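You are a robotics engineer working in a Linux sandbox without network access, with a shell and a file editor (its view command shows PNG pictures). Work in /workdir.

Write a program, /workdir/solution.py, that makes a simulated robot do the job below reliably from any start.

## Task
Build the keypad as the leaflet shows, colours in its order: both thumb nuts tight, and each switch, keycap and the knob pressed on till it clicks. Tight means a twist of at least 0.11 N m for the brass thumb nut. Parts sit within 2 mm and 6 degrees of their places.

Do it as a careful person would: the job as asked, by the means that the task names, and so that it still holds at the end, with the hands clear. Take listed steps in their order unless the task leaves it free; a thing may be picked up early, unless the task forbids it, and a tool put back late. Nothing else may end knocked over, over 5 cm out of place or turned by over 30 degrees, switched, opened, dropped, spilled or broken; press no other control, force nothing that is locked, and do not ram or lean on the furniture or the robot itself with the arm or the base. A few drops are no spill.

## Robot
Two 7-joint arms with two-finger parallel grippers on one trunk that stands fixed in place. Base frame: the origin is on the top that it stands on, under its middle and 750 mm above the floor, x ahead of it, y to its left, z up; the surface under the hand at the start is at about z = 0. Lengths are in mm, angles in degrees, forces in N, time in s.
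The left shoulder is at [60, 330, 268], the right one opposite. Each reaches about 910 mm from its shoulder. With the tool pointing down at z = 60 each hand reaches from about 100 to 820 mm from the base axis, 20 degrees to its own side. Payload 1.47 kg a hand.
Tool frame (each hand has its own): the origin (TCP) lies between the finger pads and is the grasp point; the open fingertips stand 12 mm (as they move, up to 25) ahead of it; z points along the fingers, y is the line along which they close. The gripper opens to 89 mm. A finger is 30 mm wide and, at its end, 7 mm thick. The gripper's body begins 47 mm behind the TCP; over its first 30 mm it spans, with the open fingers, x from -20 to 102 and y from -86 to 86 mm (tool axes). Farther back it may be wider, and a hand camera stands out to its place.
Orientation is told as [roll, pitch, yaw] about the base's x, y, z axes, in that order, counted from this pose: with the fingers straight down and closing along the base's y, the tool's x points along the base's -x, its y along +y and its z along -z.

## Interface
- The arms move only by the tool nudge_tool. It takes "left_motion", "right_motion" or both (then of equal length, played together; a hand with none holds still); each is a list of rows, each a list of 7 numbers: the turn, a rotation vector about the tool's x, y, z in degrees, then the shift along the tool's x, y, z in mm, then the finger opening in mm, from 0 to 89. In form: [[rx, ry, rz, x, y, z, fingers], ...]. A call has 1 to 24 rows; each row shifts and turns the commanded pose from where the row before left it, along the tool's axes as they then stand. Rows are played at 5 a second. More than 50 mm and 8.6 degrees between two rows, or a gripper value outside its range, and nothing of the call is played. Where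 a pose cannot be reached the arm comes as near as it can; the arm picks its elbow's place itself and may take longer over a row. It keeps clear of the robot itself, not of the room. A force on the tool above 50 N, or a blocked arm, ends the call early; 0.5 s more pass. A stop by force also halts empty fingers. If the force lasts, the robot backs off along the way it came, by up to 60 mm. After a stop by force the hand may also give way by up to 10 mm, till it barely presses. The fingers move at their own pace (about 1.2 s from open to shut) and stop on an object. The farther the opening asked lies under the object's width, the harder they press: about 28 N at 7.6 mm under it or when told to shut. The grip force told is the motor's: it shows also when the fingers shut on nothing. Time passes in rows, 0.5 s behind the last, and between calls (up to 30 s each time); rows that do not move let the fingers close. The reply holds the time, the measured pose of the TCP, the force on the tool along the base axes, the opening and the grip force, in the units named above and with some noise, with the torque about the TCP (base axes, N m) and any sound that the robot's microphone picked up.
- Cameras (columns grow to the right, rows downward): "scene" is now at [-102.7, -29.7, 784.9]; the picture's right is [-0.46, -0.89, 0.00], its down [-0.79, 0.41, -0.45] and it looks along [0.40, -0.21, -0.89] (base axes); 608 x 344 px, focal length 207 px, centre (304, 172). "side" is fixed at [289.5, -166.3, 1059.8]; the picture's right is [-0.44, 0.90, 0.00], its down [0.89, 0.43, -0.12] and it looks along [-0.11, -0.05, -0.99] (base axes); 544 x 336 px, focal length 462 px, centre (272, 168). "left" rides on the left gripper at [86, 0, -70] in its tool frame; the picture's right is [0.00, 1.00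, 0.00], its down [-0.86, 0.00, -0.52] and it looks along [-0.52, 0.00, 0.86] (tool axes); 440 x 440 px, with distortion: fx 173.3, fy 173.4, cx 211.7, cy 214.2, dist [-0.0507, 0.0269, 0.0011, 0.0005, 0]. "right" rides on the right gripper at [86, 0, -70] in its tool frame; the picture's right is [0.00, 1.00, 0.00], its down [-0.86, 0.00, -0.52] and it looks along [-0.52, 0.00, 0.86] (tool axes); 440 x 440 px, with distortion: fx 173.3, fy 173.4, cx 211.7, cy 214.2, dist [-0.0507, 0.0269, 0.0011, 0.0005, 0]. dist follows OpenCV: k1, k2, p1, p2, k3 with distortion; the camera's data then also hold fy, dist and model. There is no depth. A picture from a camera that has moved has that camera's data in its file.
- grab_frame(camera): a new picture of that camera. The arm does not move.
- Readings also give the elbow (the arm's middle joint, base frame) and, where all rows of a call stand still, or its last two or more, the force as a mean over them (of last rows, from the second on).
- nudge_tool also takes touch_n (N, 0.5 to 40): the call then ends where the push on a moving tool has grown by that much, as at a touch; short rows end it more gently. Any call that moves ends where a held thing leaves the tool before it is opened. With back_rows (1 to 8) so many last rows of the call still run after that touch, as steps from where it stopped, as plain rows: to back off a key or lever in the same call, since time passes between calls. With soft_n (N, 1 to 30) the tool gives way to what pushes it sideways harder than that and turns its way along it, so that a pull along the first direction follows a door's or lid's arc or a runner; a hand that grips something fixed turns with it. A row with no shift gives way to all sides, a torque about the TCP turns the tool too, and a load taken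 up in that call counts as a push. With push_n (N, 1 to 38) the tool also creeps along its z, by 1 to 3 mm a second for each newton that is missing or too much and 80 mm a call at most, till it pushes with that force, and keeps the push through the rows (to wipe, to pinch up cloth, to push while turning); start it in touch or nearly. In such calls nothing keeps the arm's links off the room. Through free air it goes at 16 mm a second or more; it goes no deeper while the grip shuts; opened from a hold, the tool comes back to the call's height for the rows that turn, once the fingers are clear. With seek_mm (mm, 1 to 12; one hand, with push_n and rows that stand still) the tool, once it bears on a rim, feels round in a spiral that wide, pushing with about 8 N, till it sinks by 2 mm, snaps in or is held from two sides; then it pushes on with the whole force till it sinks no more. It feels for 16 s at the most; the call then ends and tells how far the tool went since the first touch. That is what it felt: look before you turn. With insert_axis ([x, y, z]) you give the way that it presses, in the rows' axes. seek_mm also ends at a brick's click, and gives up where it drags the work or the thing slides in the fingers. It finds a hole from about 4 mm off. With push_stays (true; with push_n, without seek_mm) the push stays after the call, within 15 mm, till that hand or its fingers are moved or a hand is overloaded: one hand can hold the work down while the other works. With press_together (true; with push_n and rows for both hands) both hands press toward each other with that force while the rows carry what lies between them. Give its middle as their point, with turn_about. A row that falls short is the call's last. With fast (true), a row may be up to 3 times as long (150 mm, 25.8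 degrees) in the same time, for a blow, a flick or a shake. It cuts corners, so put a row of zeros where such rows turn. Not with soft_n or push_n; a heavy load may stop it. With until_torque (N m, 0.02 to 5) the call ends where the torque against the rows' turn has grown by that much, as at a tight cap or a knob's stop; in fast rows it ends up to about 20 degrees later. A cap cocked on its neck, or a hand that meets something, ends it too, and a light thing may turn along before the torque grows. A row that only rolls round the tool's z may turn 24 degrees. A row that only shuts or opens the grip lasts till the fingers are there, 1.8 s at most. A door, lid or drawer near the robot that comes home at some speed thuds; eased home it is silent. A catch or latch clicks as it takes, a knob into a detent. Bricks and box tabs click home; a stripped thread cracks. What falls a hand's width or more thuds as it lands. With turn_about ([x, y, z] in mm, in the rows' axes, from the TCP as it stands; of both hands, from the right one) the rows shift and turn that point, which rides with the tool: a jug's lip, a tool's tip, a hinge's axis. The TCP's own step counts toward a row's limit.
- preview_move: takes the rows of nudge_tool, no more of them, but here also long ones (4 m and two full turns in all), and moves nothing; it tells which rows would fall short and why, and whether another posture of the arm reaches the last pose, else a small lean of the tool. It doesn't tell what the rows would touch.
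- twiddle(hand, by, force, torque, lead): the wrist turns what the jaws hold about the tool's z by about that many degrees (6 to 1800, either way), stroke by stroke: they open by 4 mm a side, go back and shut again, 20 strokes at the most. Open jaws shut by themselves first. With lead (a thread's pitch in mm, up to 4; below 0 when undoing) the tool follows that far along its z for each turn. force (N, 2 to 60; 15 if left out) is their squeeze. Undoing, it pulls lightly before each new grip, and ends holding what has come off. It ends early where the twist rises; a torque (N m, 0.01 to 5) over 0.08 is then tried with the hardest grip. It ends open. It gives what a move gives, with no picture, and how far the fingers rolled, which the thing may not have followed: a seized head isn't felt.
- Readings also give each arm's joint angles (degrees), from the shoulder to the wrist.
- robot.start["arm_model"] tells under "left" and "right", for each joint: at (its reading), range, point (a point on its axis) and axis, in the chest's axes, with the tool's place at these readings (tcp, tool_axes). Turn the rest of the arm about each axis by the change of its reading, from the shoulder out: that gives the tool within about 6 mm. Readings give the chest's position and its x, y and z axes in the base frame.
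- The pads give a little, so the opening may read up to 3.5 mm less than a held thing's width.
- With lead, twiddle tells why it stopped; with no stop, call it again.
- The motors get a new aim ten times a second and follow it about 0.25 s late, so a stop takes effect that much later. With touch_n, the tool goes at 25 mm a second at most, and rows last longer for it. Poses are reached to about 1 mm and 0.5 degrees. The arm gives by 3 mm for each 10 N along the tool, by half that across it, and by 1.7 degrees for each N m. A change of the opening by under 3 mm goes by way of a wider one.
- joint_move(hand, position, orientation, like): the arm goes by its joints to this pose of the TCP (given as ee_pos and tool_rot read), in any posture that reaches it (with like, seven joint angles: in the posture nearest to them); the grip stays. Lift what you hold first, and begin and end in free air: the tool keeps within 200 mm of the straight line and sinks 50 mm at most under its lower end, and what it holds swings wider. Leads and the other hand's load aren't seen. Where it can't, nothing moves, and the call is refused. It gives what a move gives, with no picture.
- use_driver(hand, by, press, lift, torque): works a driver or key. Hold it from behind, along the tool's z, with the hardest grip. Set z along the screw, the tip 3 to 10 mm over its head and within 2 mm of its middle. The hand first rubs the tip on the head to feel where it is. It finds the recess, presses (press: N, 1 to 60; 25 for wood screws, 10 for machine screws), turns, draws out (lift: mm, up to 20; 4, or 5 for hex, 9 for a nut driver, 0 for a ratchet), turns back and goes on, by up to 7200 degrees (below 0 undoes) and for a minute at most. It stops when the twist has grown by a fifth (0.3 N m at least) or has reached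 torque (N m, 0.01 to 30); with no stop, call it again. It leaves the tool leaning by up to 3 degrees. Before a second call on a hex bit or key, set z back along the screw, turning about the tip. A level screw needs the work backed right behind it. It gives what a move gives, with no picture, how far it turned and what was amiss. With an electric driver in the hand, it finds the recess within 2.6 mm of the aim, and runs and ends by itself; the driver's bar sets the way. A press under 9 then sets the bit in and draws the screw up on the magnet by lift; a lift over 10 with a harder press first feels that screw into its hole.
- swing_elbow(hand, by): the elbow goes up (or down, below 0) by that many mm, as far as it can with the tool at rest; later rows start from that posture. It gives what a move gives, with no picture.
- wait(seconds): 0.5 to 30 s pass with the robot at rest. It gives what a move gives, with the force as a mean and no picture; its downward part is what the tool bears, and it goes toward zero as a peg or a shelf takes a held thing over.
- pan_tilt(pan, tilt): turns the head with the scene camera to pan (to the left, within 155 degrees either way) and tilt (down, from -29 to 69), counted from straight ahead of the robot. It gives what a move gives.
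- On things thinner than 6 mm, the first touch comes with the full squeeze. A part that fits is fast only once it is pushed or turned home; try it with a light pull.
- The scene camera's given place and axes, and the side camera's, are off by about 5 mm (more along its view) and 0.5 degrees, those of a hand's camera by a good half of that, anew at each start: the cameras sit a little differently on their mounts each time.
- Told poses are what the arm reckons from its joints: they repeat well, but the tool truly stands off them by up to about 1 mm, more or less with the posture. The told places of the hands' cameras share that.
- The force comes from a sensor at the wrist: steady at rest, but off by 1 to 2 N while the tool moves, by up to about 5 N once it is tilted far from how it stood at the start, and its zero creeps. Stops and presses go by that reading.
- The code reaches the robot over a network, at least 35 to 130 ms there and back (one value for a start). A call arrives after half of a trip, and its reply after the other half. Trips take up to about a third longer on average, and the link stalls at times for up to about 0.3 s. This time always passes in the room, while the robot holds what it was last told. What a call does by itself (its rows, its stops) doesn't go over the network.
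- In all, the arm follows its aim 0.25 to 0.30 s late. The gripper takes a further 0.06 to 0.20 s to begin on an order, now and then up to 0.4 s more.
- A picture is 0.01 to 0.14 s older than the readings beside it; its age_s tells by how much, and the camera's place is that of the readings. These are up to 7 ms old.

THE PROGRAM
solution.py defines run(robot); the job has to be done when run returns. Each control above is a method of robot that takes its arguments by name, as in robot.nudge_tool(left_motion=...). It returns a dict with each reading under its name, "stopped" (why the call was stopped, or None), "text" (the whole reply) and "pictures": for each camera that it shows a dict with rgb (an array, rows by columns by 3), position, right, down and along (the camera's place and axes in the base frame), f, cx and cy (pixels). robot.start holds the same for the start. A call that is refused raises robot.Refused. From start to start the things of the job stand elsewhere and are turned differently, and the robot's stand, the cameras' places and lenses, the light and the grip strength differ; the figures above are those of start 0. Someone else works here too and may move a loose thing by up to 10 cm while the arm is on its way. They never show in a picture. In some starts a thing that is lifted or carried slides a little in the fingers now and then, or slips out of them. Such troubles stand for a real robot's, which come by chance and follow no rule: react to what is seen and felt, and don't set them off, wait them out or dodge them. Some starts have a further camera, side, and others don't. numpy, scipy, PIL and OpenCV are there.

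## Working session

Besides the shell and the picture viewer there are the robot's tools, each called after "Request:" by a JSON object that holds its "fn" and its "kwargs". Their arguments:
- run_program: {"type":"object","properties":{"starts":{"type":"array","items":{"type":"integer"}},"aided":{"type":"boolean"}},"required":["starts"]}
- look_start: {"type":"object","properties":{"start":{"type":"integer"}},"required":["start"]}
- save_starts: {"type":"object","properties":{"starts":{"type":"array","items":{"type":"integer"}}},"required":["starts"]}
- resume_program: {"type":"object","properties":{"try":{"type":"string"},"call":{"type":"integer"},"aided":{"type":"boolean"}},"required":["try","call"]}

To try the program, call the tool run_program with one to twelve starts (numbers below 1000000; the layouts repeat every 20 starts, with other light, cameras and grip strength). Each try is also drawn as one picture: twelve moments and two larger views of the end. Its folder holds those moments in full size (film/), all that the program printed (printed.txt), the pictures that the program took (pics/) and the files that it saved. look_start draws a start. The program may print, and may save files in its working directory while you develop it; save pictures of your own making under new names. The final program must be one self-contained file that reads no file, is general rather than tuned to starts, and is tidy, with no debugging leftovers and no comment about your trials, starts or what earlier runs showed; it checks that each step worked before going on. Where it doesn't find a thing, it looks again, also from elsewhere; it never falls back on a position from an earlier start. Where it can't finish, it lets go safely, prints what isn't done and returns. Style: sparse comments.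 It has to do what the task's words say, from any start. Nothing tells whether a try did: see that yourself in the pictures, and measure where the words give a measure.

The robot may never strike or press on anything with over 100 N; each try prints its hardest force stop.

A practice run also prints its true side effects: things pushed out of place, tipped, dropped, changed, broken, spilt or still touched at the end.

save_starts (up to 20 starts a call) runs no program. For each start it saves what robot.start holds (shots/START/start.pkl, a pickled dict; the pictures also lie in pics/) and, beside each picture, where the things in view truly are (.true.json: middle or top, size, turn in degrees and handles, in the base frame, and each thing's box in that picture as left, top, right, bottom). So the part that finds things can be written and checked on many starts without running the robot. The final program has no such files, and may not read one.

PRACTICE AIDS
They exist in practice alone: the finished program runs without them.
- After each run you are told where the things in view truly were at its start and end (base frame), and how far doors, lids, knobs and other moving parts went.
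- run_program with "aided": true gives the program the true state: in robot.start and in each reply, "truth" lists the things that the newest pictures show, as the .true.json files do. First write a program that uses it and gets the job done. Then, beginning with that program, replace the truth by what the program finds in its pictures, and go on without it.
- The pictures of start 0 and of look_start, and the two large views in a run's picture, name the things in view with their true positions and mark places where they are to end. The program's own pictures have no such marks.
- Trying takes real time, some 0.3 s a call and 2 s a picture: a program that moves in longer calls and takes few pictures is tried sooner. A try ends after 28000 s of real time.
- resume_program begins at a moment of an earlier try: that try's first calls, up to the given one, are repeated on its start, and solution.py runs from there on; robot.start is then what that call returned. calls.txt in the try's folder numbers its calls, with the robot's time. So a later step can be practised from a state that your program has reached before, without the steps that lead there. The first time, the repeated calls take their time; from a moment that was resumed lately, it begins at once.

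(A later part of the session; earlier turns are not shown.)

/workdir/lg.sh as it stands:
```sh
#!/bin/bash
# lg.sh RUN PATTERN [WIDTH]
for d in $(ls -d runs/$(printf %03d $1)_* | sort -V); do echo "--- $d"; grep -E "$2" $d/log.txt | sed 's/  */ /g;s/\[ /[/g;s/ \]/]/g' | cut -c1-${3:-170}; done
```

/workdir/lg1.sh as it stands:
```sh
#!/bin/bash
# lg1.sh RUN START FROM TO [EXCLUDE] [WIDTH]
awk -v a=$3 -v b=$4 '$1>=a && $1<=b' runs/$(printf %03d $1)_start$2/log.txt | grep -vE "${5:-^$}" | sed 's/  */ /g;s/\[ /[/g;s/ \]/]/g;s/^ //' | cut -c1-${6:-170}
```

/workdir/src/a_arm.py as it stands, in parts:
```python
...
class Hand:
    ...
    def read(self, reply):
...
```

```bash
cd /workdir; ./lg.sh 24 'tighten|twiddle' 200 | head -90
```

```text
--- runs/024_start40
 460 #282 * twiddle {'by': 720, 'force': 15, 'torque': 0.17, 'lead': 1.0} [292.1, -192.5, 59.5] [0.2, 0.1, 0.1] fingers rolled: 37.0 | stopped: the twist at the wrist rose to the torque asked for
 460 #282 tighten 0.17 [292.1 -192.5 59.5]
 628 #337 * twiddle {'by': 720, 'force': 15, 'torque': 0.17, 'lead': 1.0} [291.4, -379.2, 57.5] [-0.1, -0.3, -0.1] fingers rolled: 642.0
 628 #337 tighten 0.0 [291.4 -379.2 57.5]
 658 #338 * twiddle {'by': 720, 'force': 15, 'torque': 0.17, 'lead': 1.0} [292.2, -379.0, 57.1] [0.6, 3.4, 0.3] fingers rolled: 2.0 | stopped: the arm has no room for the strokes
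 658 #338 tighten 0.0 [292.2 -379. 57.1]
 690 #339 * twiddle {'by': 720, 'force': 15, 'torque': 0.17, 'lead': 1.0} [292.6, -379.8, 56.8] [2.1, 2.9, 0.0] fingers rolled: 2.0 | stopped: the arm has no room for the strokes
 690 #339 tighten 0.0 [292.6 -379.8 56.8]
--- runs/024_start42
 400 #223 * twiddle {'by': 720, 'force': 15, 'torque': 0.17, 'lead': 1.0} [293.5, -92.4, 56.7] [0.3, 0.2, 0.6] fingers rolled: 628.0 | stopped: the twist at the wrist rose to the torque asked for
 400 #223 tighten 0.17 [293.5 -92.4 56.7]
 549 #278 * twiddle {'by': 720, 'force': 15, 'torque': 0.17, 'lead': 1.0} [291.1, -278.9, 56.6] [0.2, -0.2, 0.2] fingers rolled: 720.0
 549 #278 tighten 0.0 [291.1 -278.9 56.6]
 586 #279 * twiddle {'by': 720, 'force': 15, 'torque': 0.17, 'lead': 1.0} [291.8, -280.2, 56.3] [-2.1, 4.4, 1.1] fingers rolled: 68.0 | stopped: the arm has no room for the strokes
 586 #279 tighten 0.0 [291.8 -280.2 56.3]
 616 #280 * twiddle {'by': 720, 'force': 15, 'torque': 0.17, 'lead': 1.0} [290.6, -282.1, 56.6] [-0.8, 4.1, 0.5] fingers rolled: 3.0 | stopped: the arm has no room for the strokes
 616 #280 tighten 0.0 [290.6 -282.1 56.6]
--- runs/024_start43
 410 #236 * twiddle {'by': 720, 'force': 15, 'torque': 0.17, 'lead': 1.0} [291.9, -92.7, 57.5] [0.0, -0.8, 0.1] fingers rolled: 240.0 | stopped: the twist at the wrist rose to the torque asked for
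 410 #236 tighten 0.17 [291.9 -92.7 57.5]
 585 #298 * twiddle {'by': 720, 'force': 15, 'torque': 0.17, 'lead': 1.0} [291.1, -278.9, 58.0] [-0.1, -0.8, 0.2] fingers rolled: 540.0 | stopped: the twist at the wrist rose to the torque asked for
 585 #298 tighten 0.17 [291.1 -278.9 58.]
--- runs/024_start44
 442 #235 * twiddle {'by': 720, 'force': 15, 'torque': 0.17, 'lead': 1.0} [294.7, -194.3, 57.7] [0.1, 0.1, 0.2] fingers rolled: 243.0
 442 #235 tighten 0.0 [294.7 -194.3 57.7]
 474 #236 * twiddle {'by': 720, 'force': 15, 'torque': 0.17, 'lead': 1.0} [296.1, -194.9, 57.1] [-1.6, 2.3, 0.3] fingers rolled: 3.0 | stopped: the arm has no room for the strokes
 474 #236 tighten 0.0 [296.1 -194.9 57.1]
 540 #237 * twiddle {'by': 720, 'force': 15, 'torque': 0.17, 'lead': 1.0} [296.1, -194.7, 56.7] [-0.1, 0.1, -0.1] fingers rolled: 220.0
 540 #237 tighten 0.0 [296.1 -194.7 56.7]
--- runs/024_start45
 383 #236 * twiddle {'by': 720, 'force': 15, 'torque': 0.17, 'lead': 1.0} [292.7, -191.0, 59.4] [-0.2, -0.3, 0.3] fingers rolled: 17.0 | stopped: the twist at the wrist rose to the torque asked for
 383 #236 tighten 0.17 [292.7 -191. 59.4]
--- runs/024_start46
 402 #234 * twiddle {'by': 720, 'force': 15, 'torque': 0.17, 'lead': 1.0} [292.9, -290.7, 59.0] [-0.1, -0.9, 0.4] fingers rolled: 17.0 | stopped: the twist at the wrist rose to the torque asked for
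 402 #234 tighten 0.17 [292.9 -290.7 59.]
 530 #289 * twiddle {'by': 720, 'force': 15, 'torque': 0.17, 'lead': 1.0} [293.7, -477.1, 57.8] [-0.2, -0.6, 0.5] fingers rolled: 68.0 | stopped: the twist at the wrist rose to the torque asked for
 530 #289 tighten 0.17 [293.7 -477.1 57.8]
--- runs/024_start47
 407 #245 * twiddle {'by': 720, 'force': 15, 'torque': 0.17, 'lead': 1.0} [292.6, -192.0, 58.7] [-0.1, 0.2, 0.0] fingers rolled: 27.0 | stopped: the twist at the wrist rose to the torque asked for
 407 #245 tighten 0.17 [292.6 -192. 58.7]
 579 #318 * twiddle {'by': 720, 'force': 15, 'torque': 0.17, 'lead': 1.0} [292.2, -378.5, 56.4] [0.0, 0.0, -0.2] fingers rolled: 243.0 | stopped: the twist at the wrist rose to the torque asked for
 579 #318 tighten 0.17 [292.2 -378.5 56.4]
--- runs/024_start51
--- runs/024_start54
 350 #210 * twiddle {'by': 720, 'force': 15, 'torque': 0.17, 'lead': 1.0} [292.6, -191.2, 59.4] [0.0, 0.3, -0.2] fingers rolled: 30.0 | stopped: the twist at the wrist rose to the torque asked for
 350 #210 tighten 0.17 [292.6 -191.2 59.4]
--- runs/024_start55
--- runs/024_start56
 408 #202 * twiddle {'by': 720, 'force': 15, 'torque': 0.17, 'lead': 1.0} [292.8, -92.5, 56.0] [-0.2, 0.2, 0.4] fingers rolled: 649.0
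 408 #202 tighten 0.0 [292.8 -92.5 56.]
 420 #203 * twiddle {'by': 720, 'force': 15, 'torque': 0.17, 'lead': 1.0} [292.9, -92.6, 56.0] [-0.3, 0.2, 0.4] fingers rolled: 1.0 | stopped: the twist at the wrist rose to the torque asked for
 420 #203 tighten 0.17 [292.9 -92.6 56.]
 574 #265 * twiddle {'by': 720, 'force': 15, 'torque': 0.17, 'lead': 1.0} [292.8, -277.5, 57.7] [-0.2, 0.1, 0.4] fingers rolled: 493.0 | stopped: the twist at the wrist rose to the torque asked for
 574 #265 tighten 0.17 [292.8 -277.5 57.7]
--- runs/024_start58
 453 #275 * twiddle {'by': 720, 'force': 15, 'torque': 0.17, 'lead': 1.0} [292.3, -192.0, 58.7] [0.3, 0.2, 0.2] fingers rolled: 2.0 | stopped: the twist at the wrist rose to the torque asked for
 453 #275 tighten 0.17 [292.3 -192. 58.7]
 593 #332 * twiddle {'by': 720, 'force': 15, 'torque': 0.17, 'lead': 1.0} [293.1, -377.9, 58.1] [0.7, 0.4, 0.3] fingers rolled: 133.0 | stopped: the twist at the wrist rose to the torque asked for
 593 #332 tighten 0.17 [293.1 -377.9 58.1]
```

```bash
cd /workdir; ./lg1.sh 24 40 330 700 'inspect|confirm|plan' 190 | head -70; echo; ./lg1.sh 24 44 300 560 'inspect|confirm|plan' 190 | head -40
```

```text
330 #226 search 12.11 [250.28 -284.3 6.] 600 40 78 brass nut 0.87 175 0, brass nut 0.89 200 -564, purple keycap 0.85 216 -28, red switch 0.84 241 -92, red keycap 0.86 247 -431, purple switch
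352 #235 took 15.6
360 #242 keypad [291.94 -284.81 30.6] -90.14 0.97 True
362 #243 hold err [0.16 -0.53 -4.5] 0
365 #244 push 4 12 [291.9 -192. 60.] [-1.5 -1.1 7.1] 31.0
366 #245 push 1 3 [291.9 -192. 60.] [0. -0.2 0.4] 31.0
445 #281 * nudge_tool {'until_torque': 0.08} [291.6, -192.5, 59.8] [-0.2, -0.5, 0.4] stopped in row 13 : the torque grew by the amount asked
460 #282 * twiddle {'by': 720, 'force': 15, 'torque': 0.17, 'lead': 1.0} [292.1, -192.5, 59.5] [0.2, 0.1, 0.1] fingers rolled: 37.0 | stopped: the twist at the wrist rose to the torque asked
460 #282 tighten 0.17 [292.1 -192.5 59.5]
462 #284 == the second thumb nut
473 #293 took 16.0
477 #297 keypad [291.6 -284.81 30.6] -89.78 0.88 True
479 #298 hold err [-0.14 -0.4 0.1] 0
482 #299 push 4 12 [291.9 -378. 64.5] [-1. -0.2 3.9] 35.5
483 #300 push 1 3 [291.9 -378. 64.5] [0.3 -0.2 -0.1] 35.5
562 #336 * nudge_tool {'until_torque': 0.08} [290.9, -377.9, 59.2] [0.2, -0.9, 0.1] stopped in row 11 : the torque grew by the amount asked
628 #337 * twiddle {'by': 720, 'force': 15, 'torque': 0.17, 'lead': 1.0} [291.4, -379.2, 57.5] [-0.1, -0.3, -0.1] fingers rolled: 642.0
628 #337 tighten 0.0 [291.4 -379.2 57.5]
658 #338 * twiddle {'by': 720, 'force': 15, 'torque': 0.17, 'lead': 1.0} [292.2, -379.0, 57.1] [0.6, 3.4, 0.3] fingers rolled: 2.0 | stopped: the arm has no room for the strokes
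658 #338 tighten 0.0 [292.2 -379. 57.1]
690 #339 * twiddle {'by': 720, 'force': 15, 'torque': 0.17, 'lead': 1.0} [292.6, -379.8, 56.8] [2.1, 2.9, 0.0] fingers rolled: 2.0 | stopped: the arm has no room for the strokes
690 #339 tighten 0.0 [292.6 -379.8 56.8]
692 #341 * nudge_tool {'touch_n': 4} [291.1, -380.7, 56.6] [-2.0, -1.9, -0.1] stopped in row 2 : touch
694 #343 TROUBLE Giving up: it does not get tight
698 #346 end

303 #195 keypad [292.27 -285.98 30.6] -89.95 0.78 True
305 #196 hold err [0.16 -0.1 0.8] 1
308 #197 push 4 12 [292.4 -192.3 64.4] [0. 0.1 3.9] 35.8
309 #198 push 1 3 [292.4 -192.3 64.4] [0.3 0.1 0.3] 35.8
381 #234 * nudge_tool {'until_torque': 0.08} [292.4, -192.7, 59.3] [0.1, 0.0, -0.2] stopped in row 12 : the torque grew by the amount asked
442 #235 * twiddle {'by': 720, 'force': 15, 'torque': 0.17, 'lead': 1.0} [294.7, -194.3, 57.7] [0.1, 0.1, 0.2] fingers rolled: 243.0
442 #235 tighten 0.0 [294.7 -194.3 57.7]
474 #236 * twiddle {'by': 720, 'force': 15, 'torque': 0.17, 'lead': 1.0} [296.1, -194.9, 57.1] [-1.6, 2.3, 0.3] fingers rolled: 3.0 | stopped: the arm has no room for the strokes
474 #236 tighten 0.0 [296.1 -194.9 57.1]
540 #237 * twiddle {'by': 720, 'force': 15, 'torque': 0.17, 'lead': 1.0} [296.1, -194.7, 56.7] [-0.1, 0.1, -0.1] fingers rolled: 220.0
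540 #237 tighten 0.0 [296.1 -194.7 56.7]
543 #239 * nudge_tool {'touch_n': 4} [295.8, -194.7, 56.7] [-1.1, 0.4, 0.0] stopped in row 3 : touch
545 #241 TROUBLE Giving up: it does not get tight
546 #242 end
```

```bash
cd /workdir; ls runs/024_start40; sed -n '283,342p' runs/024_start40/calls.txt | cut -c1-200
```

```text
calls.txt
film
film.png
log.pkl
log.txt
pics
printed.txt
solution.py
283 461.2 s nudge_tool
284 462.2 s nudge_tool
285 463.8 s joint_move
286 463.9 s grab_frame
287 465.2 s nudge_tool
288 466.8 s joint_move
289 466.9 s grab_frame
290 468.2 s nudge_tool
291 469.9 s nudge_tool
292 471.5 s nudge_tool
293 472.7 s nudge_tool
294 475.9 s joint_move
295 476.0 s grab_frame
296 477.2 s joint_move
297 477.3 s grab_frame
298 478.6 s nudge_tool
299 481.7 s nudge_tool
300 482.9 s nudge_tool
301 485.8 s nudge_tool
302 487.0 s nudge_tool
303 487.8 s nudge_tool
304 491.3 s nudge_tool
305 492.5 s nudge_tool
306 496.4 s nudge_tool
307 498.2 s nudge_tool
308 499.0 s nudge_tool
309 502.1 s nudge_tool
310 503.3 s nudge_tool
311 506.9 s nudge_tool
312 507.9 s nudge_tool
313 508.8 s nudge_tool
314 511.8 s nudge_tool
315 513.2 s nudge_tool
316 517.9 s nudge_tool
317 519.2 s nudge_tool
318 520.0 s nudge_tool
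319 523.0 s nudge_tool
320 524.3 s nudge_tool
321 527.7 s nudge_tool
322 529.0 s nudge_tool
323 529.8 s nudge_tool
324 532.9 s nudge_tool
325 534.3 s nudge_tool
326 539.3 s nudge_tool
327 541.3 s nudge_tool
328 542.2 s nudge_tool
329 545.2 s nudge_tool
330 546.5 s nudge_tool
331 551.1 s nudge_tool
332 552.4 s nudge_tool
333 553.2 s nudge_tool
334 556.2 s nudge_tool
335 557.7 s nudge_tool
336 561.6 s nudge_tool
337 628.3 s twiddle
338 658.3 s twiddle
339 690.1 s twiddle
340 691.0 s nudge_tool
341 692.0 s nudge_tool
342 693.3 s nudge_tool
```

```bash
cd /workdir; for s in 40 43 47 51 55; do echo "--- $s"; grep -B4 -E "TROUBLE.*slipped" runs/024_start$s/log.txt | sed 's/  */ /g;s/\[ /[/g;s/ \]/]/g;s/^ //' | cut -c1-190; done
```

```text
--- 40
59 #33 fold True
67 #39 sight [292.8 -284.73 23.13] -90.12 0.95 True
75 #44 refit True [198.56 -160.49 18.27] -90.06 0.23 0.91 ([199.0, -160.0, 26.0], -90.0, 0)
81 #48 took 11.6
88 #52 TROUBLE the circuit board: it slipped out of the fingers
--- 43
54 #41 sight [292.64 -185.17 22.49] -90.01 0.91 False
58 #44 refit True [198.84 -60.2 17.96] -89.96 1.28 0.92 ([199.0, -60.0, 26.0], -90.0, 0)
63 #48 took 11.7
64 #49 * joint_move {} [234.3, -149.9, 93.2] [0.0, -0.3, -0.1] stopped : the held thing left the tool
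64 #49 TROUBLE the circuit board: it slipped out of the fingers
--- 47
121 #75 plan 0.39 [20. -0. 17.27] open 52 direct True flip True yaw -90.05
127 #81 sight [293.57 -284.89 26.95] -90.04 0.67 True
133 #86 refit True [198.94 -409.39 21.18] -90.06 0.32 0.88 ([199.0, -410.0, 19.0], -90.0, 0)
140 #90 * nudge_tool {} [198.7, -429.4, 90.0] [0.1, 0.1, -0.1] stopped in row 3 : the held thing left the tool
140 #90 TROUBLE the plate: it slipped out of the fingers
--
635 #362 plan 0.26 [-6. -0. 24.95] open 26.0 direct True flip True yaw 9.75
638 #365 confirm True yellow switch [259.14 -490.43 13.6] tilt 0 m 0.84 e 0.43 err [0.14 0.57 -0.4] 0.6 0
644 #369 took 13.2
646 #370 * joint_move {} [312.6, -386.6, 92.5] [-0.4, -0.3, -0.1] stopped : the held thing left the tool
646 #370 TROUBLE the yellow switch: it slipped out of the fingers
--- 51
50 #32 plan 0.08 [58.9 0.21 26.2] open 26 direct True flip True yaw -92.15
62 #34 fold True
72 #41 sight [293.51 -284.77 22.45] -90.04 0.93 True
77 #44 refit True [159.51 -169.54 7.37] -92.14 10.84 0.9 ([158.0, -170.0, 15.0], -92.0, 11)
82 #48 TROUBLE the circuit board: it slipped out of the fingers
--- 55
51 #36 plan 0.03 [58.9 0.05 26.22] open 26 direct True flip False yaw -175.06
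56 #42 sight [293.91 -185.59 22.66] -90.05 0.86 False
63 #46 refit True [319.33 121.58 14.56] -175.13 4.53 0.66 ([317.0, 122.0, 23.0], -175.0, 4)
68 #50 took 11.7
70 #51 TROUBLE the circuit board: it slipped out of the fingers
```

```bash
cd /workdir; ./lg1.sh 24 55 40 400 'zzz' 200 | head -50; ./lg1.sh 24 51 40 400 'zzz' 200 | head -50
```

```text
42 #28 leaflet 0.16 ('green', 'red', 'yellow', 'blue', 'white', 'purple')
42 #28 == the circuit board
51 #36 measure 0.74 [319.53 121.51 14.58] -175.06 4.31 [0.65 0.23] ([317.0, 122.0, 23.0], -175.0, 4)
51 #36 plan 0.03 [58.9 0.05 26.22] open 26 direct True flip False yaw -175.06
56 #42 sight [293.91 -185.59 22.66] -90.05 0.86 False
63 #46 refit True [319.33 121.58 14.56] -175.13 4.53 0.66 ([317.0, 122.0, 23.0], -175.0, 4)
68 #50 took 11.7
70 #51 TROUBLE the circuit board: it slipped out of the fingers
92 #67 measure 0.61 [172.52 308.53 1.61] -92.24 5.41 [0.02 0.01] ([311.0, 172.0, 76.0], 106.0, 35)
118 #87 measure 0.67 [287.9 -743.06 12.94] -153.04 5.18 [0.08 0.09] ([318.0, -545.0, 88.0], -113.0, 35)
136 #100 measure 0.55 [437.73 -333.89 23.15] 27.28 31.53 [0.15 0.16] ([247.0, -360.0, 88.0], -53.0, 35)
153 #114 measure 0.7 [179.51 172.26 -9.82] -121.54 24.56 [0.06 0.04] ([157.0, -30.0, 88.0], 37.0, 35)
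153 #114 TROUBLE the circuit board: it is not to be seen
159 #120 measure 0.7 [167.53 111.91 40.67] 86.14 29.78 [0.06 0.07] ([157.0, -30.0, 88.0], 37.0, 35)
169 #129 REFUSED joint_move {'position': [-38, 161, 90], 'orientation': [0, 0, 180], 'like': [101, 17, 0, 120, 0, 43, 101]} it found no way there; nothing moved
173 #132 REFUSED joint_move {'position': [-120, 124, 90], 'orientation': [0, 0, 180], 'like': [112, 15, 0, 123, 0, 42, 112]} it found no way there; nothing moved
174 #133 REFUSED joint_move {'position': [-120, 124, 90], 'orientation': [0, 0, 180], 'like': [112, 15, 0, 123, 0, 42, 112]} it found no way there; nothing moved
175 #134 REFUSED joint_move {'position': [-120, 124, 90], 'orientation': [0, 0, 180], 'like': [112, 15, 0, 123, 0, 42, 112]} it found no way there; nothing moved
176 #135 REFUSED joint_move {'position': [-120, 124, 90], 'orientation': [0, 0, 180], 'like': [112, 15, 0, 123, 0, 42, 112]} it found no way there; nothing moved
179 #138 REFUSED joint_move {'position': [-120, 124, 90], 'orientation': [0, 0, 180], 'like': [112, 15, 0, 123, 0, 42, 112]} it found no way there; nothing moved
180 #139 REFUSED joint_move {'position': [-120, 124, 90], 'orientation': [0, 0, 180], 'like': [112, 15, 0, 123, 0, 42, 112]} it found no way there; nothing moved
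181 #140 REFUSED joint_move {'position': [-120, 124, 90], 'orientation': [0, 0, 180], 'like': [112, 15, 0, 123, 0, 42, 112]} it found no way there; nothing moved
182 #141 REFUSED joint_move {'position': [-120, 124, 90], 'orientation': [0, 0, 180], 'like': [112, 15, 0, 123, 0, 42, 112]} it found no way there; nothing moved
185 #144 REFUSED joint_move {'position': [-120, 124, 90], 'orientation': [0, 0, 180], 'like': [112, 15, 0, 123, 0, 42, 112]} it found no way there; nothing moved
186 #145 REFUSED joint_move {'position': [-120, 124, 90], 'orientation': [0, 0, 180], 'like': [112, 15, 0, 123, 0, 42, 112]} it found no way there; nothing moved
187 #146 REFUSED joint_move {'position': [-120, 124, 90], 'orientation': [0, 0, 180], 'like': [112, 15, 0, 123, 0, 42, 112]} it found no way there; nothing moved
188 #147 REFUSED joint_move {'position': [-120, 124, 90], 'orientation': [0, 0, 180], 'like': [112, 15, 0, 123, 0, 42, 112]} it found no way there; nothing moved
188 #147 REFUSED joint_move {'position': [-108, 167, 90], 'orientation': [0, 0, 150], 'like': [109, 21, 0, 114, 0, 45, 139]} it found no way there; nothing moved
188 #147 REFUSED joint_move {'position': [-113, 146, 110], 'orientation': [0, 0, 165], 'like': [110, 15, 0, 118, 0, 46, 125]} it found no way there; nothing moved
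189 #148 REFUSED joint_move {'position': [-113, 146, 110], 'orientation': [0, 0, 165], 'like': [110, 15, 0, 118, 0, 46, 125]} it found no way there; nothing moved
190 #149 REFUSED joint_move {'position': [-113, 146, 110], 'orientation': [0, 0, 165], 'like': [110, 15, 0, 118, 0, 46, 125]} it found no way there; nothing moved
191 #150 REFUSED joint_move {'position': [-108, 167, 90], 'orientation': [0, 0, 150], 'like': [109, 21, 0, 114, 0, 45, 139]} it found no way there; nothing moved
192 #151 REFUSED joint_move {'position': [-108, 167, 90], 'orientation': [0, 0, 150], 'like': [109, 21, 0, 114, 0, 45, 139]} it found no way there; nothing moved
192 #151 REFUSED joint_move {'position': [-109, 161, 134], 'orientation': [0, 0, 155], 'like': [109, 15, 0, 114, 0, 51, 135]} it found no way there; nothing moved
195 #153 REFUSED joint_move {'position': [-108, 167, 90], 'orientation': [0, 0, 150], 'like': [109, 21, 0, 114, 0, 45, 139]} it found no way there; nothing moved
195 #153 REFUSED joint_move {'position': [-108, 164, 122], 'orientation': [0, 0, 152], 'like': [109, 17, 0, 114, 0, 50, 137]} it found no way there; nothing moved
196 #154 REFUSED joint_move {'position': [-108, 167, 90], 'orientation': [0, 0, 150], 'like': [109, 21, 0, 114, 0, 45, 139]} it found no way there; nothing moved
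198 #155 REFUSED joint_move {'position': [-108, 167, 90], 'orientation': [0, 0, 150], 'like': [109, 21, 0, 114, 0, 45, 139]} it found no way there; nothing moved
199 #156 REFUSED joint_move {'position': [-108, 167, 90], 'orientation': [0, 0, 150], 'like': [109, 21, 0, 114, 0, 45, 139]} it found no way there; nothing moved
199 #156 REFUSED joint_move {'position': [-108, 167, 128], 'orientation': [0, 0, 151], 'like': [109, 17, 0, 113, 0, 50, 138]} it found no way there; nothing moved
199 #156 REFUSED joint_move {'position': [-108, 81, 90], 'orientation': [0, 0, -150], 'like': [112, 8, 0, 133, 0, 40, 82]} it found no way there; nothing moved
199 #156 REFUSED joint_move {'position': [-108, 124, 128], 'orientation': [0, 0, -179], 'like': [110, 10, 0, 122, 0, 48, 110]} it found no way there; nothing moved
200 #157 REFUSED joint_move {'position': [-108, 124, 128], 'orientation': [0, 0, -179], 'like': [110, 10, 0, 122, 0, 48, 110]} it found no way there; nothing moved
202 #158 REFUSED joint_move {'position': [-108, 124, 128], 'orientation': [0, 0, -179], 'like': [110, 10, 0, 122, 0, 48, 110]} it found no way there; nothing moved
205 #160 REFUSED joint_move {'position': [-108, 81, 90], 'orientation': [0, 0, -150], 'like': [112, 8, 0, 133, 0, 40, 82]} it found no way there; nothing moved
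205 #160 REFUSED joint_move {'position': [-108, 108, 168], 'orientation': [1, 1, -169], 'like': [111, 5, 0, 121, -1, 56, 101]} it found no way there; nothing moved
205 #160 REFUSED joint_move {'position': [-108, 121, 208], 'orientation': [2, 1, -178], 'like': [110, 5, 0, 114, 0, 64, 109]} it found no way there; nothing moved
208 #161 REFUSED joint_move {'position': [-108, 121, 208], 'orientation': [2, 1, -178], 'like': [110, 5, 0, 114, 0, 64, 109]} it found no way there; nothing moved
209 #162 REFUSED joint_move {'position': [-108, 81, 90], 'orientation': [0, 0, -150], 'like': [112, 8, 0, 133, 0, 40, 82]} it found no way there; nothing moved
209 #162 REFUSED joint_move {'position': [-108, 104, 229], 'orientation': [1, 0, -167], 'like': [111, 0, 0, 116, 0, 65, 97]} it found no way there; nothing moved
50 #32 measure 0.57 [159.49 -169.68 7.45] -92.15 11.1 [0.55 0.96] ([158.0, -170.0, 15.0], -92.0, 11)
50 #32 plan 0.08 [58.9 0.21 26.2] open 26 direct True flip True yaw -92.15
62 #34 fold True
72 #41 sight [293.51 -284.77 22.45] -90.04 0.93 True
77 #44 refit True [159.51 -169.54 7.37] -92.14 10.84 0.9 ([158.0, -170.0, 15.0], -92.0, 11)
82 #48 TROUBLE the circuit board: it slipped out of the fingers
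82 #48 REFUSED joint_move {'position': [316, -620, 260], 'orientation': [0, 0, 0], 'like': [-99, 22, 66, 97, 159, -74, -28]} it found no way there; nothing moved
84 #49 REFUSED joint_move {'position': [316, -620, 260], 'orientation': [0, 0, 0], 'like': [-99, 22, 66, 97, 159, -74, -28]} it found no way there; nothing moved
86 #50 REFUSED joint_move {'position': [316, -620, 260], 'orientation': [0, 0, 0], 'like': [-99, 22, 66, 97, 159, -74, -28]} it found no way there; nothing moved
91 #53 REFUSED joint_move {'position': [316, -620, 260], 'orientation': [0, 0, 0], 'like': [-99, 22, 66, 97, 159, -74, -28]} it found no way there; nothing moved
115 #69 measure 0.66 [343.69 -202.5 32.95] 29.22 13.63 [0.12 0.16] ([204.0, -326.0, 68.0], 44.0, 1)
125 #77 REFUSED joint_move {'position': [287, -417, 185], 'orientation': [5, 2, -32], 'like': [-117, 39, 117, 138, 148, -65, 52]} it found no way there; nothing moved
129 #78 REFUSED joint_move {'position': [287, -417, 185], 'orientation': [5, 2, -32], 'like': [-117, 39, 117, 138, 148, -65, 52]} it found no way there; nothing moved
130 #79 REFUSED joint_move {'position': [287, -417, 185], 'orientation': [5, 2, -32], 'like': [-117, 39, 117, 138, 148, -65, 52]} it found no way there; nothing moved
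132 #80 REFUSED joint_move {'position': [277, -567, 205], 'orientation': [18, 16, -42], 'like': [67, -64, -82, 109, 141, -89, 42]} it found no way there; nothing moved
132 #80 REFUSED joint_move {'position': [286, -442, 262], 'orientation': [-35, -20, -34], 'like': [-49, -18, 53, 135, 153, -66, 55]} it found no way there; nothing moved
141 #83 REFUSED joint_move {'position': [259, -815, 90], 'orientation': [0, 0, -60], 'like': [-78, 51, 21, 66, 162, -65, 3]} it found no way there; nothing moved
141 #83 REFUSED joint_move {'position': [268, -691, 157], 'orientation': [-17, -28, -53], 'like': [-95, 3, 57, 135, 125, -33, 63]} it found no way there; nothing moved
154 #91 measure 1.06 [217.47 -746.35 -5.99] -170.79 12.01 [0.08 0.] ([152.0, -828.0, 53.0], -48.0, 13)
161 #95 REFUSED joint_move {'position': [246, -300, 260], 'orientation': [0, 0, 0], 'like': [40, -29, -20, 137, 170, -71, 26]} it found no way there; nothing moved
161 #95 REFUSED joint_move {'position': [246, -400, 270], 'orientation': [-21, 29, -2], 'like': [-52, -4, 53, 127, 163, -85, 3]} it found no way there; nothing moved
161 #95 REFUSED joint_move {'position': [246, -450, 275], 'orientation': [-4, 29, 6], 'like': [-71, -1, 54, 121, 166, -85, -20]} it found no way there; nothing moved
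161 #95 REFUSED joint_move {'position': [246, -475, 278], 'orientation': [4, 26, 9], 'like': [-82, 2, 57, 117, 168, -86, -29]} it found no way there; nothing moved
163 #96 REFUSED joint_move {'position': [246, -300, 260], 'orientation': [0, 0, 0], 'like': [40, -29, -20, 137, 170, -71, 26]} it found no way there; nothing moved
163 #96 REFUSED joint_move {'position': [246, -400, 310], 'orientation': [-21, 28, -1], 'like': [-52, -9, 50, 123, 164, -90, -4]} it found no way there; nothing moved
167 #99 REFUSED joint_move {'position': [246, -300, 260], 'orientation': [0, 0, 0], 'like': [40, -29, -20, 137, 170, -71, 26]} it found no way there; nothing moved
167 #99 REFUSED joint_move {'position': [234, -257, 260], 'orientation': [0, 0, 30], 'like': [54, -29, -20, 137, 170, -71, 10]} it found no way there; nothing moved
171 #102 REFUSED joint_move {'position': [234, -257, 260], 'orientation': [0, 0, 30], 'like': [54, -29, -20, 137, 170, -71, 10]} it found no way there; nothing moved
174 #105 REFUSED joint_move {'position': [234, -257, 260], 'orientation': [0, 0, 30], 'like': [54, -29, -20, 137, 170, -71, 10]} it found no way there; nothing moved
174 #105 REFUSED joint_move {'position': [255, -355, 260], 'orientation': [0, 0, -30], 'like': [24, -27, -21, 136, 170, -70, 39]} it found no way there; nothing moved
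177 #108 REFUSED joint_move {'position': [255, -355, 260], 'orientation': [0, 0, -30], 'like': [24, -27, -21, 136, 170, -70, 39]} it found no way there; nothing moved
180 #111 REFUSED joint_move {'position': [255, -355, 260], 'orientation': [0, 0, -30], 'like': [24, -27, -21, 136, 170, -70, 39]} it found no way there; nothing moved
180 #111 REFUSED joint_move {'position': [234, -303, 260], 'orientation': [0, 0, -30], 'like': [39, -32, -18, 139, 170, -71, 57]} it found no way there; nothing moved
184 #114 REFUSED joint_move {'position': [234, -303, 260], 'orientation': [0, 0, -30], 'like': [39, -32, -18, 139, 170, -71, 57]} it found no way there; nothing moved
187 #117 REFUSED joint_move {'position': [234, -303, 260], 'orientation': [0, 0, -30], 'like': [39, -32, -18, 139, 170, -71, 57]} it found no way there; nothing moved
187 #117 REFUSED joint_move {'position': [246, -260, 260], 'orientation': [0, 0, 0], 'like': [52, -27, -21, 136, 170, -70, 37]} it found no way there; nothing moved
191 #120 REFUSED joint_move {'position': [246, -260, 260], 'orientation': [0, 0, 0], 'like': [52, -27, -21, 136, 170, -70, 37]} it found no way there; nothing moved
194 #123 REFUSED joint_move {'position': [246, -260, 260], 'orientation': [0, 0, 0], 'like': [52, -27, -21, 136, 170, -70, 37]} it found no way there; nothing moved
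194 #123 REFUSED joint_move {'position': [234, -217, 260], 'orientation': [0, 0, 30], 'like': [66, -25, -22, 134, 170, -70, 19]} it found no way there; nothing moved
198 #126 REFUSED joint_move {'position': [234, -217, 260], 'orientation': [0, 0, 30], 'like': [66, -25, -22, 134, 170, -70, 19]} it found no way there; nothing moved
201 #129 REFUSED joint_move {'position': [234, -217, 260], 'orientation': [0, 0, 30], 'like': [66, -25, -22, 134, 170, -70, 19]} it found no way there; nothing moved
201 #129 REFUSED joint_move {'position': [234, -263, 260], 'orientation': [0, 0, -30], 'like': [52, -29, -19, 138, 170, -71, 68]} it found no way there; nothing moved
204 #132 REFUSED joint_move {'position': [234, -263, 260], 'orientation': [0, 0, -30], 'like': [52, -29, -19, 138, 170, -71, 68]} it found no way there; nothing moved
207 #135 REFUSED joint_move {'position': [234, -263, 260], 'orientation': [0, 0, -30], 'like': [52, -29, -19, 138, 170, -71, 68]} it found no way there; nothing moved
207 #135 REFUSED joint_move {'position': [246, -220, 260], 'orientation': [0, 0, 0], 'like': [64, -24, -24, 133, 170, -69, 46]} it found no way there; nothing moved
211 #138 REFUSED joint_move {'position': [246, -220, 260], 'orientation': [0, 0, 0], 'like': [64, -24, -24, 133, 170, -69, 46]} it found no way there; nothing moved
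214 #141 REFUSED joint_move {'position': [246, -220, 260], 'orientation': [0, 0, 0], 'like': [64, -24, -24, 133, 170, -69, 46]} it found no way there; nothing moved
214 #141 REFUSED joint_move {'position': [234, -177, 260], 'orientation': [0, 0, 30], 'like': [78, -21, -27, 130, 170, -69, 26]} it found no way there; nothing moved
218 #144 REFUSED joint_move {'position': [234, -177, 260], 'orientation': [0, 0, 30], 'like': [78, -21, -27, 130, 170, -69, 26]} it found no way there; nothing moved
221 #147 REFUSED joint_move {'position': [234, -177, 260], 'orientation': [0, 0, 30], 'like': [78, -21, -27, 130, 170, -69, 26]} it found no way there; nothing moved
```

```bash
cd /workdir; cat vt.py | head -40; ./lg1.sh 24 40 75 360 'REFUSED|search' 200 | head -50; ./lg.sh 24 'in hand' 150; ./lg.sh 21 'in hand|TROUBLE' 150;
```

```text
from tools import *
import time
def lib(*names):
    S={}; exec(''.join(open(f'/workdir/src/{n}.py').read() for n in names),S); return {k:v for k,v in S.items() if not k.startswith('__')}
SETS=(22,23,24,25,26,27,29,30,35,38)
def views(S,s,corr=None):
    L=data(19,s); corr=np.zeros(6) if corr is None else corr
    for l in L: l['v']=S['View'](l['pic'],l['pos'],l['rot'],l['w'],corr)
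    return L,corr
def tru(L,name):
    for l in L:
        for t in l['truth']:
            if t['name']==name: return t
def things(L):
    T=[]
    for l in L:
        for t in l['truth']:
            if t['size'][0]<50 and not any(u['name']==t['name'] and np.linalg.norm(np.subtract(u['centre'],t['centre']))<4 for u in T): T.append(t)
    return T
def short(n): return n.replace('key switch','switch').replace('thumb ','').replace('volume','black').rstrip('2')
def show(S,part,patches,k=3):
    ims=[]
    for p in patches:
        c,sl=p.draw(part.shape,part.pos,part.rot); m,col,_=p.compare(part.shape,part.pos,part.rot)
        r=np.abs(m.ravel()[:p.rgb.size].reshape(p.rgb.shape))*900
        ims.append(np.vstack([up(p.rgb,k),up(sl*255+c[...,2:]*255+(1-c.sum(-1,keepdims=True))*60,k),up(r,k)]))
    return ims

def setup(S,s):
    cal=pickle.load(open('/workdir/tmp/cal19.pkl','rb'))
    L,corr=views(S,s,cal[s]-[0,0,.35,0,0,0]); V=[l['v'] for l in L]; yp=tru(L,'switch plate')['centre'][1]
    white=np.median(S['mosaic'](V[:5],S['grid'](np.array([170,yp-200,6.]),*np.eye(3)[:2],(160,650),4)).reshape(-1,3),0); white/=white.mean()
    return L,V,yp,white,S['Body']([250.9,yp+125,6],S['spin'](-90))

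ALL=('a_arm','b_view','c_parts','d_bench','e_job')
def runlog(S,run,s):
    L=data(run,s)
    corr=L[-1]['corr'].copy()
    for l in L: l['v']=S['View'](l['pic'],l['pos'],l['rot'],l['w'],corr)
    return L
75 #44 refit True [198.56 -160.49 18.27] -90.06 0.23 0.91 ([199.0, -160.0, 26.0], -90.0, 0)
81 #48 took 11.6
88 #52 TROUBLE the circuit board: it slipped out of the fingers
114 #69 measure 0.82 [347.49 -443.87 26.85] -37.92 35.71 [0.11 0.19] ([137.0, -445.0, 65.0], 2.0, 4)
137 #85 measure 0.77 [358.2 -440.89 -0.09] -25.51 8.51 [0.1 0.2] ([81.0, -460.0, 65.0], -148.0, 4)
145 #90 * joint_move {} [246.6, -300.8, 259.8] [0.1, 0.1, -0.1] heard: thud | stopped : the held thing left the tool
164 #102 measure 0.89 [181.52 -544.6 5.74] 37.02 17.6 [0.07 0.06] ([239.0, -322.0, 33.0], -24.0, 2)
183 #118 measure 0.73 [238.41 -322.52 25.68] -23.98 2.19 [0.5 0.81] ([239.0, -322.0, 33.0], -24.0, 2)
183 #118 plan 0.06 [58.9 0.03 26.22] open 26 direct True flip True yaw -23.98
191 #125 sight [292.73 -284.88 22.53] -90.03 0.67 True
194 #128 refit True [238.47 -322.54 25.73] -23.99 2.24 0.84 ([239.0, -322.0, 33.0], -24.0, 2)
200 #132 took 11.6
202 #134 in hand [-0.14 0.19 -0.45] [0. 0.12 -0.03] 0.92 [292.88 -284.52 63.96] ([293.0, -285.0, 72.0], -90.0, 1)
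206 #136 * nudge_tool {'touch_n': 3} [291.9, -342.8, 52.6] [0.0, -0.2, 0.7] stopped in row 12 : touch
206 #136 release [291.9 -342.8 52.6] [0. -0.2 0.7] [291.98 -284.17 26.26] 0.16
218 #145 measure 0.6 [292.12 -284.54 26.36] -89.89 1.63 [0.6] ([292.0, -284.0, 34.0], -90.0, 0)
218 #145 == the plate
231 #152 measure 0.75 [198.6 -409.86 20.99] -89.85 0.54 [0.96] ([199.0, -410.0, 19.0], -90.0, 0)
231 #152 plan 0.26 [45. -0. 17.27] open 60 direct True flip True yaw -89.85
236 #158 sight [292.67 -284.36 26.97] -89.96 0.6 True
242 #163 refit True [198.61 -409.8 21.03] -89.85 1.09 0.86 ([199.0, -410.0, 19.0], -90.0, 0)
248 #167 took 42.0
250 #169 in hand [-0.77 0.33 0.68] [-0. -0.44 -0.21] 0.98 [292.95 -283.05 65.56] ([293.0, -283.0, 63.0], -90.0, 1)
254 #171 * nudge_tool {'touch_n': 3} [291.9, -330.2, 48.2] [0.1, 0.4, 0.4] stopped in row 11 : touch
254 #171 release [291.9 -330.2 48.2] [0.1 0.4 0.4] [292.04 -284.17 31.8] 0.11
267 #180 measure 0.56 [291.87 -284.67 31.13] -90.08 0.38 [0.93] ([293.0, -285.0, 28.0], -90.0, 0)
267 #180 == the first thumb nut
341 #228 inspect 0.45 brass nut 1 brass nut [200.69 -564.75 11.5] tilt 0 m 0.86 e 0.31 err [-0.31 0.25 -0.5] 0 0
341 #228 plan 0.23 [0. 0. 23.59] open 26.31 direct True flip True yaw -14.35
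345 #231 confirm True brass nut [200.7 -564.71 11.5] tilt 0 m 0.83 e 0.31 err [-0.3 0.29 -0.5] 0 0
352 #235 took 15.6
360 #242 keypad [291.94 -284.81 30.6] -90.14 0.97 True
--- runs/024_start40
 202 #134 in hand [-0.14 0.19 -0.45] [0. 0.12 -0.03] 0.92 [292.88 -284.52 63.96] ([293.0, -285.0, 72.0], -90.0, 1)
 250 #169 in hand [-0.77 0.33 0.68] [-0. -0.44 -0.21] 0.98 [292.95 -283.05 65.56] ([293.0, -283.0, 63.0], -90.0, 1)
--- runs/024_start42
 63 #48 in hand [0.07 -0.12 -0.49] [-0. -0.09 0.13] 0.95 [293.48 -186.08 64.48] ([293.0, -186.0, 73.0], -90.0, 0)
 114 #83 in hand [-0.62 -0.21 -0.46] [-0. 0.35 0.] 0.93 [293.3 -184.87 64.31] ([293.0, -185.0, 62.0], -90.0, 0)
--- runs/024_start43
 101 #79 in hand [-0.09 0.26 0.48] [-0. 0.51 -0.25] 0.9 [292.85 -185.18 64.98] ([293.0, -185.0, 73.0], -91.0, 0)
 155 #114 in hand [0.43 -0.02 0.26] [-0. 0.34 0.19] 0.96 [292.61 -186.04 65.69] ([293.0, -186.0, 63.0], -90.0, 0)
--- runs/024_start44
 75 #52 in hand [-0.03 0.7 -0.63] [0. -0.48 -0.22] 0.92 [294.49 -285.22 64.17] ([294.0, -285.0, 73.0], -90.0, 0)
 132 #90 in hand [-0.14 0.66 0.32] [-0. -0.48 0.05] 1.0 [294.16 -285.49 65.29] ([294.0, -286.0, 63.0], -90.0, 0)
--- runs/024_start45
 76 #49 in hand [-1.07 -0.05 -0.08] [0. 0.1 -0.15] 0.94 [292.51 -284.3 64.64] ([293.0, -284.0, 73.0], -90.0, 1)
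 159 #107 in hand [0.35 0.07 -0.17] [-0. 0.02 -0.] 0.89 [293.38 -285.8 64.81] ([293.0, -286.0, 63.0], -90.0, 0)
--- runs/024_start46
 109 #60 in hand [-0.3 0.59 -0.15] [-0. -0.31 -0.36] 0.89 [295.28 -385.56 64.83] ([294.0, -386.0, 73.0], -90.0, 0)
 164 #99 in hand [0.49 0.1 0.06] [0. 0.2 0.01] 0.98 [293.94 -385.66 65.38] ([293.0, -386.0, 63.0], -89.0, 0)
--- runs/024_start47
 93 #57 in hand [-0.4 0.13 0.43] [-0. -0.12 -0.05] 0.93 [293.74 -284.28 65.48] ([293.0, -285.0, 73.0], -90.0, 0)
 196 #130 in hand [-0.06 0.15 0.66] [0. -0.16 -0.18] 0.96 [293.94 -284.92 65.72] ([294.0, -286.0, 63.0], -90.0, 0)
--- runs/024_start51
--- runs/024_start54
 88 #56 in hand [-0.24 0.14 -0.44] [0. -0.47 0.02] 0.88 [294.43 -285.28 63.98] ([293.0, -285.0, 72.0], -90.0, 0)
 149 #100 in hand [0.56 0.23 0.25] [0. -0.14 0.02] 0.82 [293.83 -285.8 65.41] ([293.0, -286.0, 62.0], -90.0, 2)
--- runs/024_start55
--- runs/024_start56
 78 #49 in hand [-0.16 0.61 -0.] [0. 0.14 -0.56] 0.99 [293.92 -185.44 64.39] ([294.0, -185.0, 73.0], -90.0, 4)
 125 #83 in hand [0.25 -0.55 0.97] [-0. -0.34 -0.2] 0.79 [292.93 -184.92 65.9] ([293.0, -185.0, 62.0], -90.0, 0)
--- runs/024_start58
 84 #48 in hand [0.04 0.08 1.5] [0.01 1.24 0.46] 0.82 [293.27 -285.85 66.11] ([293.0, -286.0, 74.0], -90.0, 2)
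 143 #93 in hand [-0.16 0.43 1.42] [0.01 -0.01 -0.41] 0.85 [293.95 -284.67 66.85] ([294.0, -285.0, 75.0], -90.0, 0)
 211 #137 in hand [-0.06 -0.08 0.02] [-0. -0.61 -0.14] 0.83 [293.02 -285.41 65.3] ([293.0, -286.0, 62.0], -90.0, 0)
--- runs/021_start4
 55 #42 in hand [-1.37 -1.17 -1.29] [-0.49 -0.03 0.29] 0.65 [292.18 -283.57 63.14] ([293.0, -285.0, 73.0], -90.0, 2)
 100 #80 in hand [-1. -0.41 -0.97] [-0.19 -0.33 -0.04] 0.65 [292.88 -284.79 64.01] ([293.0, -286.0, 74.0], -90.0, 1)
 151 #116 in hand [-0.18 -0.31 -0.39] [-0.29 0.69 0.03] 0.85 [292.92 -284.57 64.55] ([295.0, -285.0, 62.0], -90.0, 1)
--- runs/021_start5
 62 #42 in hand [-0.02 0.33 -0.26] [0.02 -0.15 -0.68] 0.86 [293.43 -285.06 64.85] ([294.0, -285.0, 75.0], -90.0, 1)
 105 #70 in hand [0.07 -0.16 0.39] [1.95 -0.15 -0.09] 0.93 [292.91 -285.78 65.49] ([293.0, -286.0, 63.0], -90.0, 1)
--- runs/021_start9
 72 #45 in hand [-0.04 0.01 -1.21] [-0.01 -0.49 -0.1] 0.89 [293.06 -284.56 63.56] ([293.0, -285.0, 73.0], -90.0, 1)
 109 #70 in hand [-0.4 0.23 0.3] [0.8 0.22 0.15] 0.95 [293.92 -284.5 65.51] ([293.0, -285.0, 62.0], -90.0, 1)
--- runs/021_start11
 112 #77 in hand [-0.03 0.25 -1.24] [0.03 -0.54 -0.34] 0.88 [291.7 -284.97 63.53] ([292.0, -285.0, 73.0], -90.0, 1)
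 146 #103 in hand [-0.19 -0.06 0.51] [-0.39 -0.04 -0.12] 0.88 [292.34 -284.42 65.7] ([293.0, -285.0, 63.0], -90.0, 1)
--- runs/021_start15
--- runs/021_start16
--- runs/021_start18
 56 #40 in hand [-0. 0.36 -1.34] [0.03 -0.03 -0.48] 0.82 [293.27 -285.74 64.31] ([293.0, -285.0, 74.0], -90.0, 1)
 100 #77 in hand [-0.02 0.13 -0.84] [0.03 0.02 -0.15] 0.82 [293.04 -285.56 63.95] ([293.0, -285.0, 74.0], -90.0, 1)
 146 #105 in hand [-0.1 -0.21 -0.12] [0.72 -0.39 -0.07] 0.88 [292.65 -285.05 64.8] ([293.0, -285.0, 63.0], -90.0, 0)
--- runs/021_start19
 52 #40 in hand [-0.05 1.03 -0.64] [0.04 0.81 -0.49] 1.0 [295.13 -285.6 63.98] ([294.0, -286.0, 73.0], -90.0, 2)
 96 #69 in hand [0.52 -0.52 0.07] [0.6 0.05 -0.16] 0.91 [293.35 -285.9 65.49] ([293.0, -286.0, 62.0], -90.0, 0)
```

```bash
cd /workdir; python3 - <<'E'
import re,glob,numpy as np
for d in sorted(glob.glob('runs/02[234]_*')):
    try: L=open(d+'/log.txt').read().split('\n')
    except: continue
    H=[(l.split()[0],[float(x) for x in re.findall(r'-?[\d.]+',l.split('hold err')[1])]) for l in L if 'hold err' in l]
    n=sum(' took ' in l for l in L)
    print(d[5:],'took',n,'held',len(H),[(t,h) for t,h in H if max(map(abs,h[:3]))>1.3 or h[3]>4],[l.split()[0]+l.split('TROUBLE')[1][:45] for l in L if 'TROUBLE' in l][:7])
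E
```

```text
022_start0 took 2 held 0 [] ['38 reading the leaflet the leaflet could not be', '46 reading the leaflet the leaflet could not be', '54 reading the leaflet the leaflet could not be', '139 the board a long part is not to be seen', '352 a thumb nut the brass nut is not to be seen', '462 a thumb nut the brass nut is not to be seen', '577 a thumb nut the brass nut is not to be seen']
022_start11 took 0 held 0 [] ['35 reading the leaflet the leaflet could not be', '42 reading the leaflet the leaflet could not be', '50 reading the leaflet the leaflet could not be', '82 the board the arm cannot get there', '88 the board the arm cannot get there', '94 the board the arm cannot get there']
022_start15 took 0 held 0 [] ['102 the board a long part is not to be seen', '159 the board a long part is not to be seen', '222 the board a long part is not to be seen']
022_start16 took 4 held 2 [] ['145 the plate the fingers met something', '533 a thumb nut it did not get tight', '668 a thumb nut it did not get tight', '980 a thumb nut the brass nut is not to be seen']
022_start19 took 16 held 13 [('373', [-0.84, 0.4, 1.6, 0.0])] ['895 the blue keycap it would not go in', '963 the white keycap it has moved', '969 the white keycap it has moved', '975 the white keycap it has moved']
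022_start2 took 12 held 10 [] ['566 the blue switch the fingers met something', '575 the blue switch the fingers met something', '584 the blue switch the fingers met something', '676 the white switch the fingers met something', '686 the white switch the fingers met something', '696 the white switch the fingers met something', '894 the blue keycap it did not click']
022_start4 took 18 held 14 [('481', [0.45, -1.57, -0.49, 0.0]), ('555', [-0.7, -1.85, -0.61, 0.0]), ('815', [-0.04, -2.11, 0.19, 1.0]), ('847', [0.51, -1.35, -0.59, 0.0]), ('889', [-1.52, 1.44, -0.8, 0.0]), ('920', [-0.43, -1.52, -0.2, 0.0]), ('961', [-0.16, -1.43, -0.43, 0.0]), ('1003', [-0.01, -1.5, -0.08, 0.0]), ('1044', [-0.36, -1.32, -0.31, 0.0]), ('1087', [0.69, -1.44, -0.03, 0.0])] ['1158 the purple keycap it did not click', '1193 the purple keycap it has moved', '1204 the purple keycap it has moved']
022_start5 took 2 held 0 [] ['39 reading the leaflet the leaflet could not be', '47 reading the leaflet the leaflet could not be', '53 reading the leaflet the leaflet could not be', '270 a thumb nut the brass nut is not to be seen', '389 a thumb nut the brass nut is not to be seen', '510 a thumb nut the brass nut is not to be seen', '628 a thumb nut the brass nut is not to be seen']
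023_start0 took 0 held 0 [] []
024_start40 took 5 held 2 [('362', [0.16, -0.53, -4.5, 0.0])] ['88 the circuit board: it slipped out of the fin', '694 Giving up: it does not get tight']
024_start42 took 4 held 2 [] ['621 Giving up: it does not get tight']
024_start43 took 8 held 5 [] ['64 the circuit board: it slipped out of the fin', '1098 Giving up: the blue switch is not to be seen']
024_start44 took 4 held 1 [] ['545 Giving up: it does not get tight']
024_start45 took 3 held 1 [('292', [1.91, 0.05, 0.19, 0.0])] ['802 Giving up: the brass nut is not to be seen']
024_start46 took 19 held 14 [('606', [1.06, 1.55, 0.61, 1.0]), ('731', [1.29, 1.48, 0.51, 1.0]), ('850', [1.37, 1.1, 0.79, 0.0])] []
024_start47 took 8 held 4 [] ['140 the plate: it slipped out of the fingers', '646 the yellow switch: it slipped out of the fin', '1022 Giving up: the yellow switch is not to be se']
024_start51 took 0 held 0 [] ['82 the circuit board: it slipped out of the fin', '280 the circuit board: it has moved', '299 the circuit board: the arm cannot get there', '304 the circuit board: the arm cannot get there', '308 the circuit board: the arm cannot get there', '313 the circuit board: the arm cannot get there', '318 the circuit board: the arm cannot get there']
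024_start54 took 3 held 1 [] ['762 Giving up: the brass nut is not to be seen']
024_start55 took 1 held 0 [] ['70 the circuit board: it slipped out of the fin', '153 the circuit board: it is not to be seen', '234 the circuit board: the arm cannot get there', '234 the circuit board: the arm cannot get there', '234 the circuit board: the arm cannot get there', '234 the circuit board: the arm cannot get there', '234 the circuit board: the arm cannot get there']
024_start56 took 18 held 14 [] ['949 the green keycap: the fingers did not get do']
024_start58 took 19 held 14 [] ['102 the circuit board: it does not lie flat on t']
```

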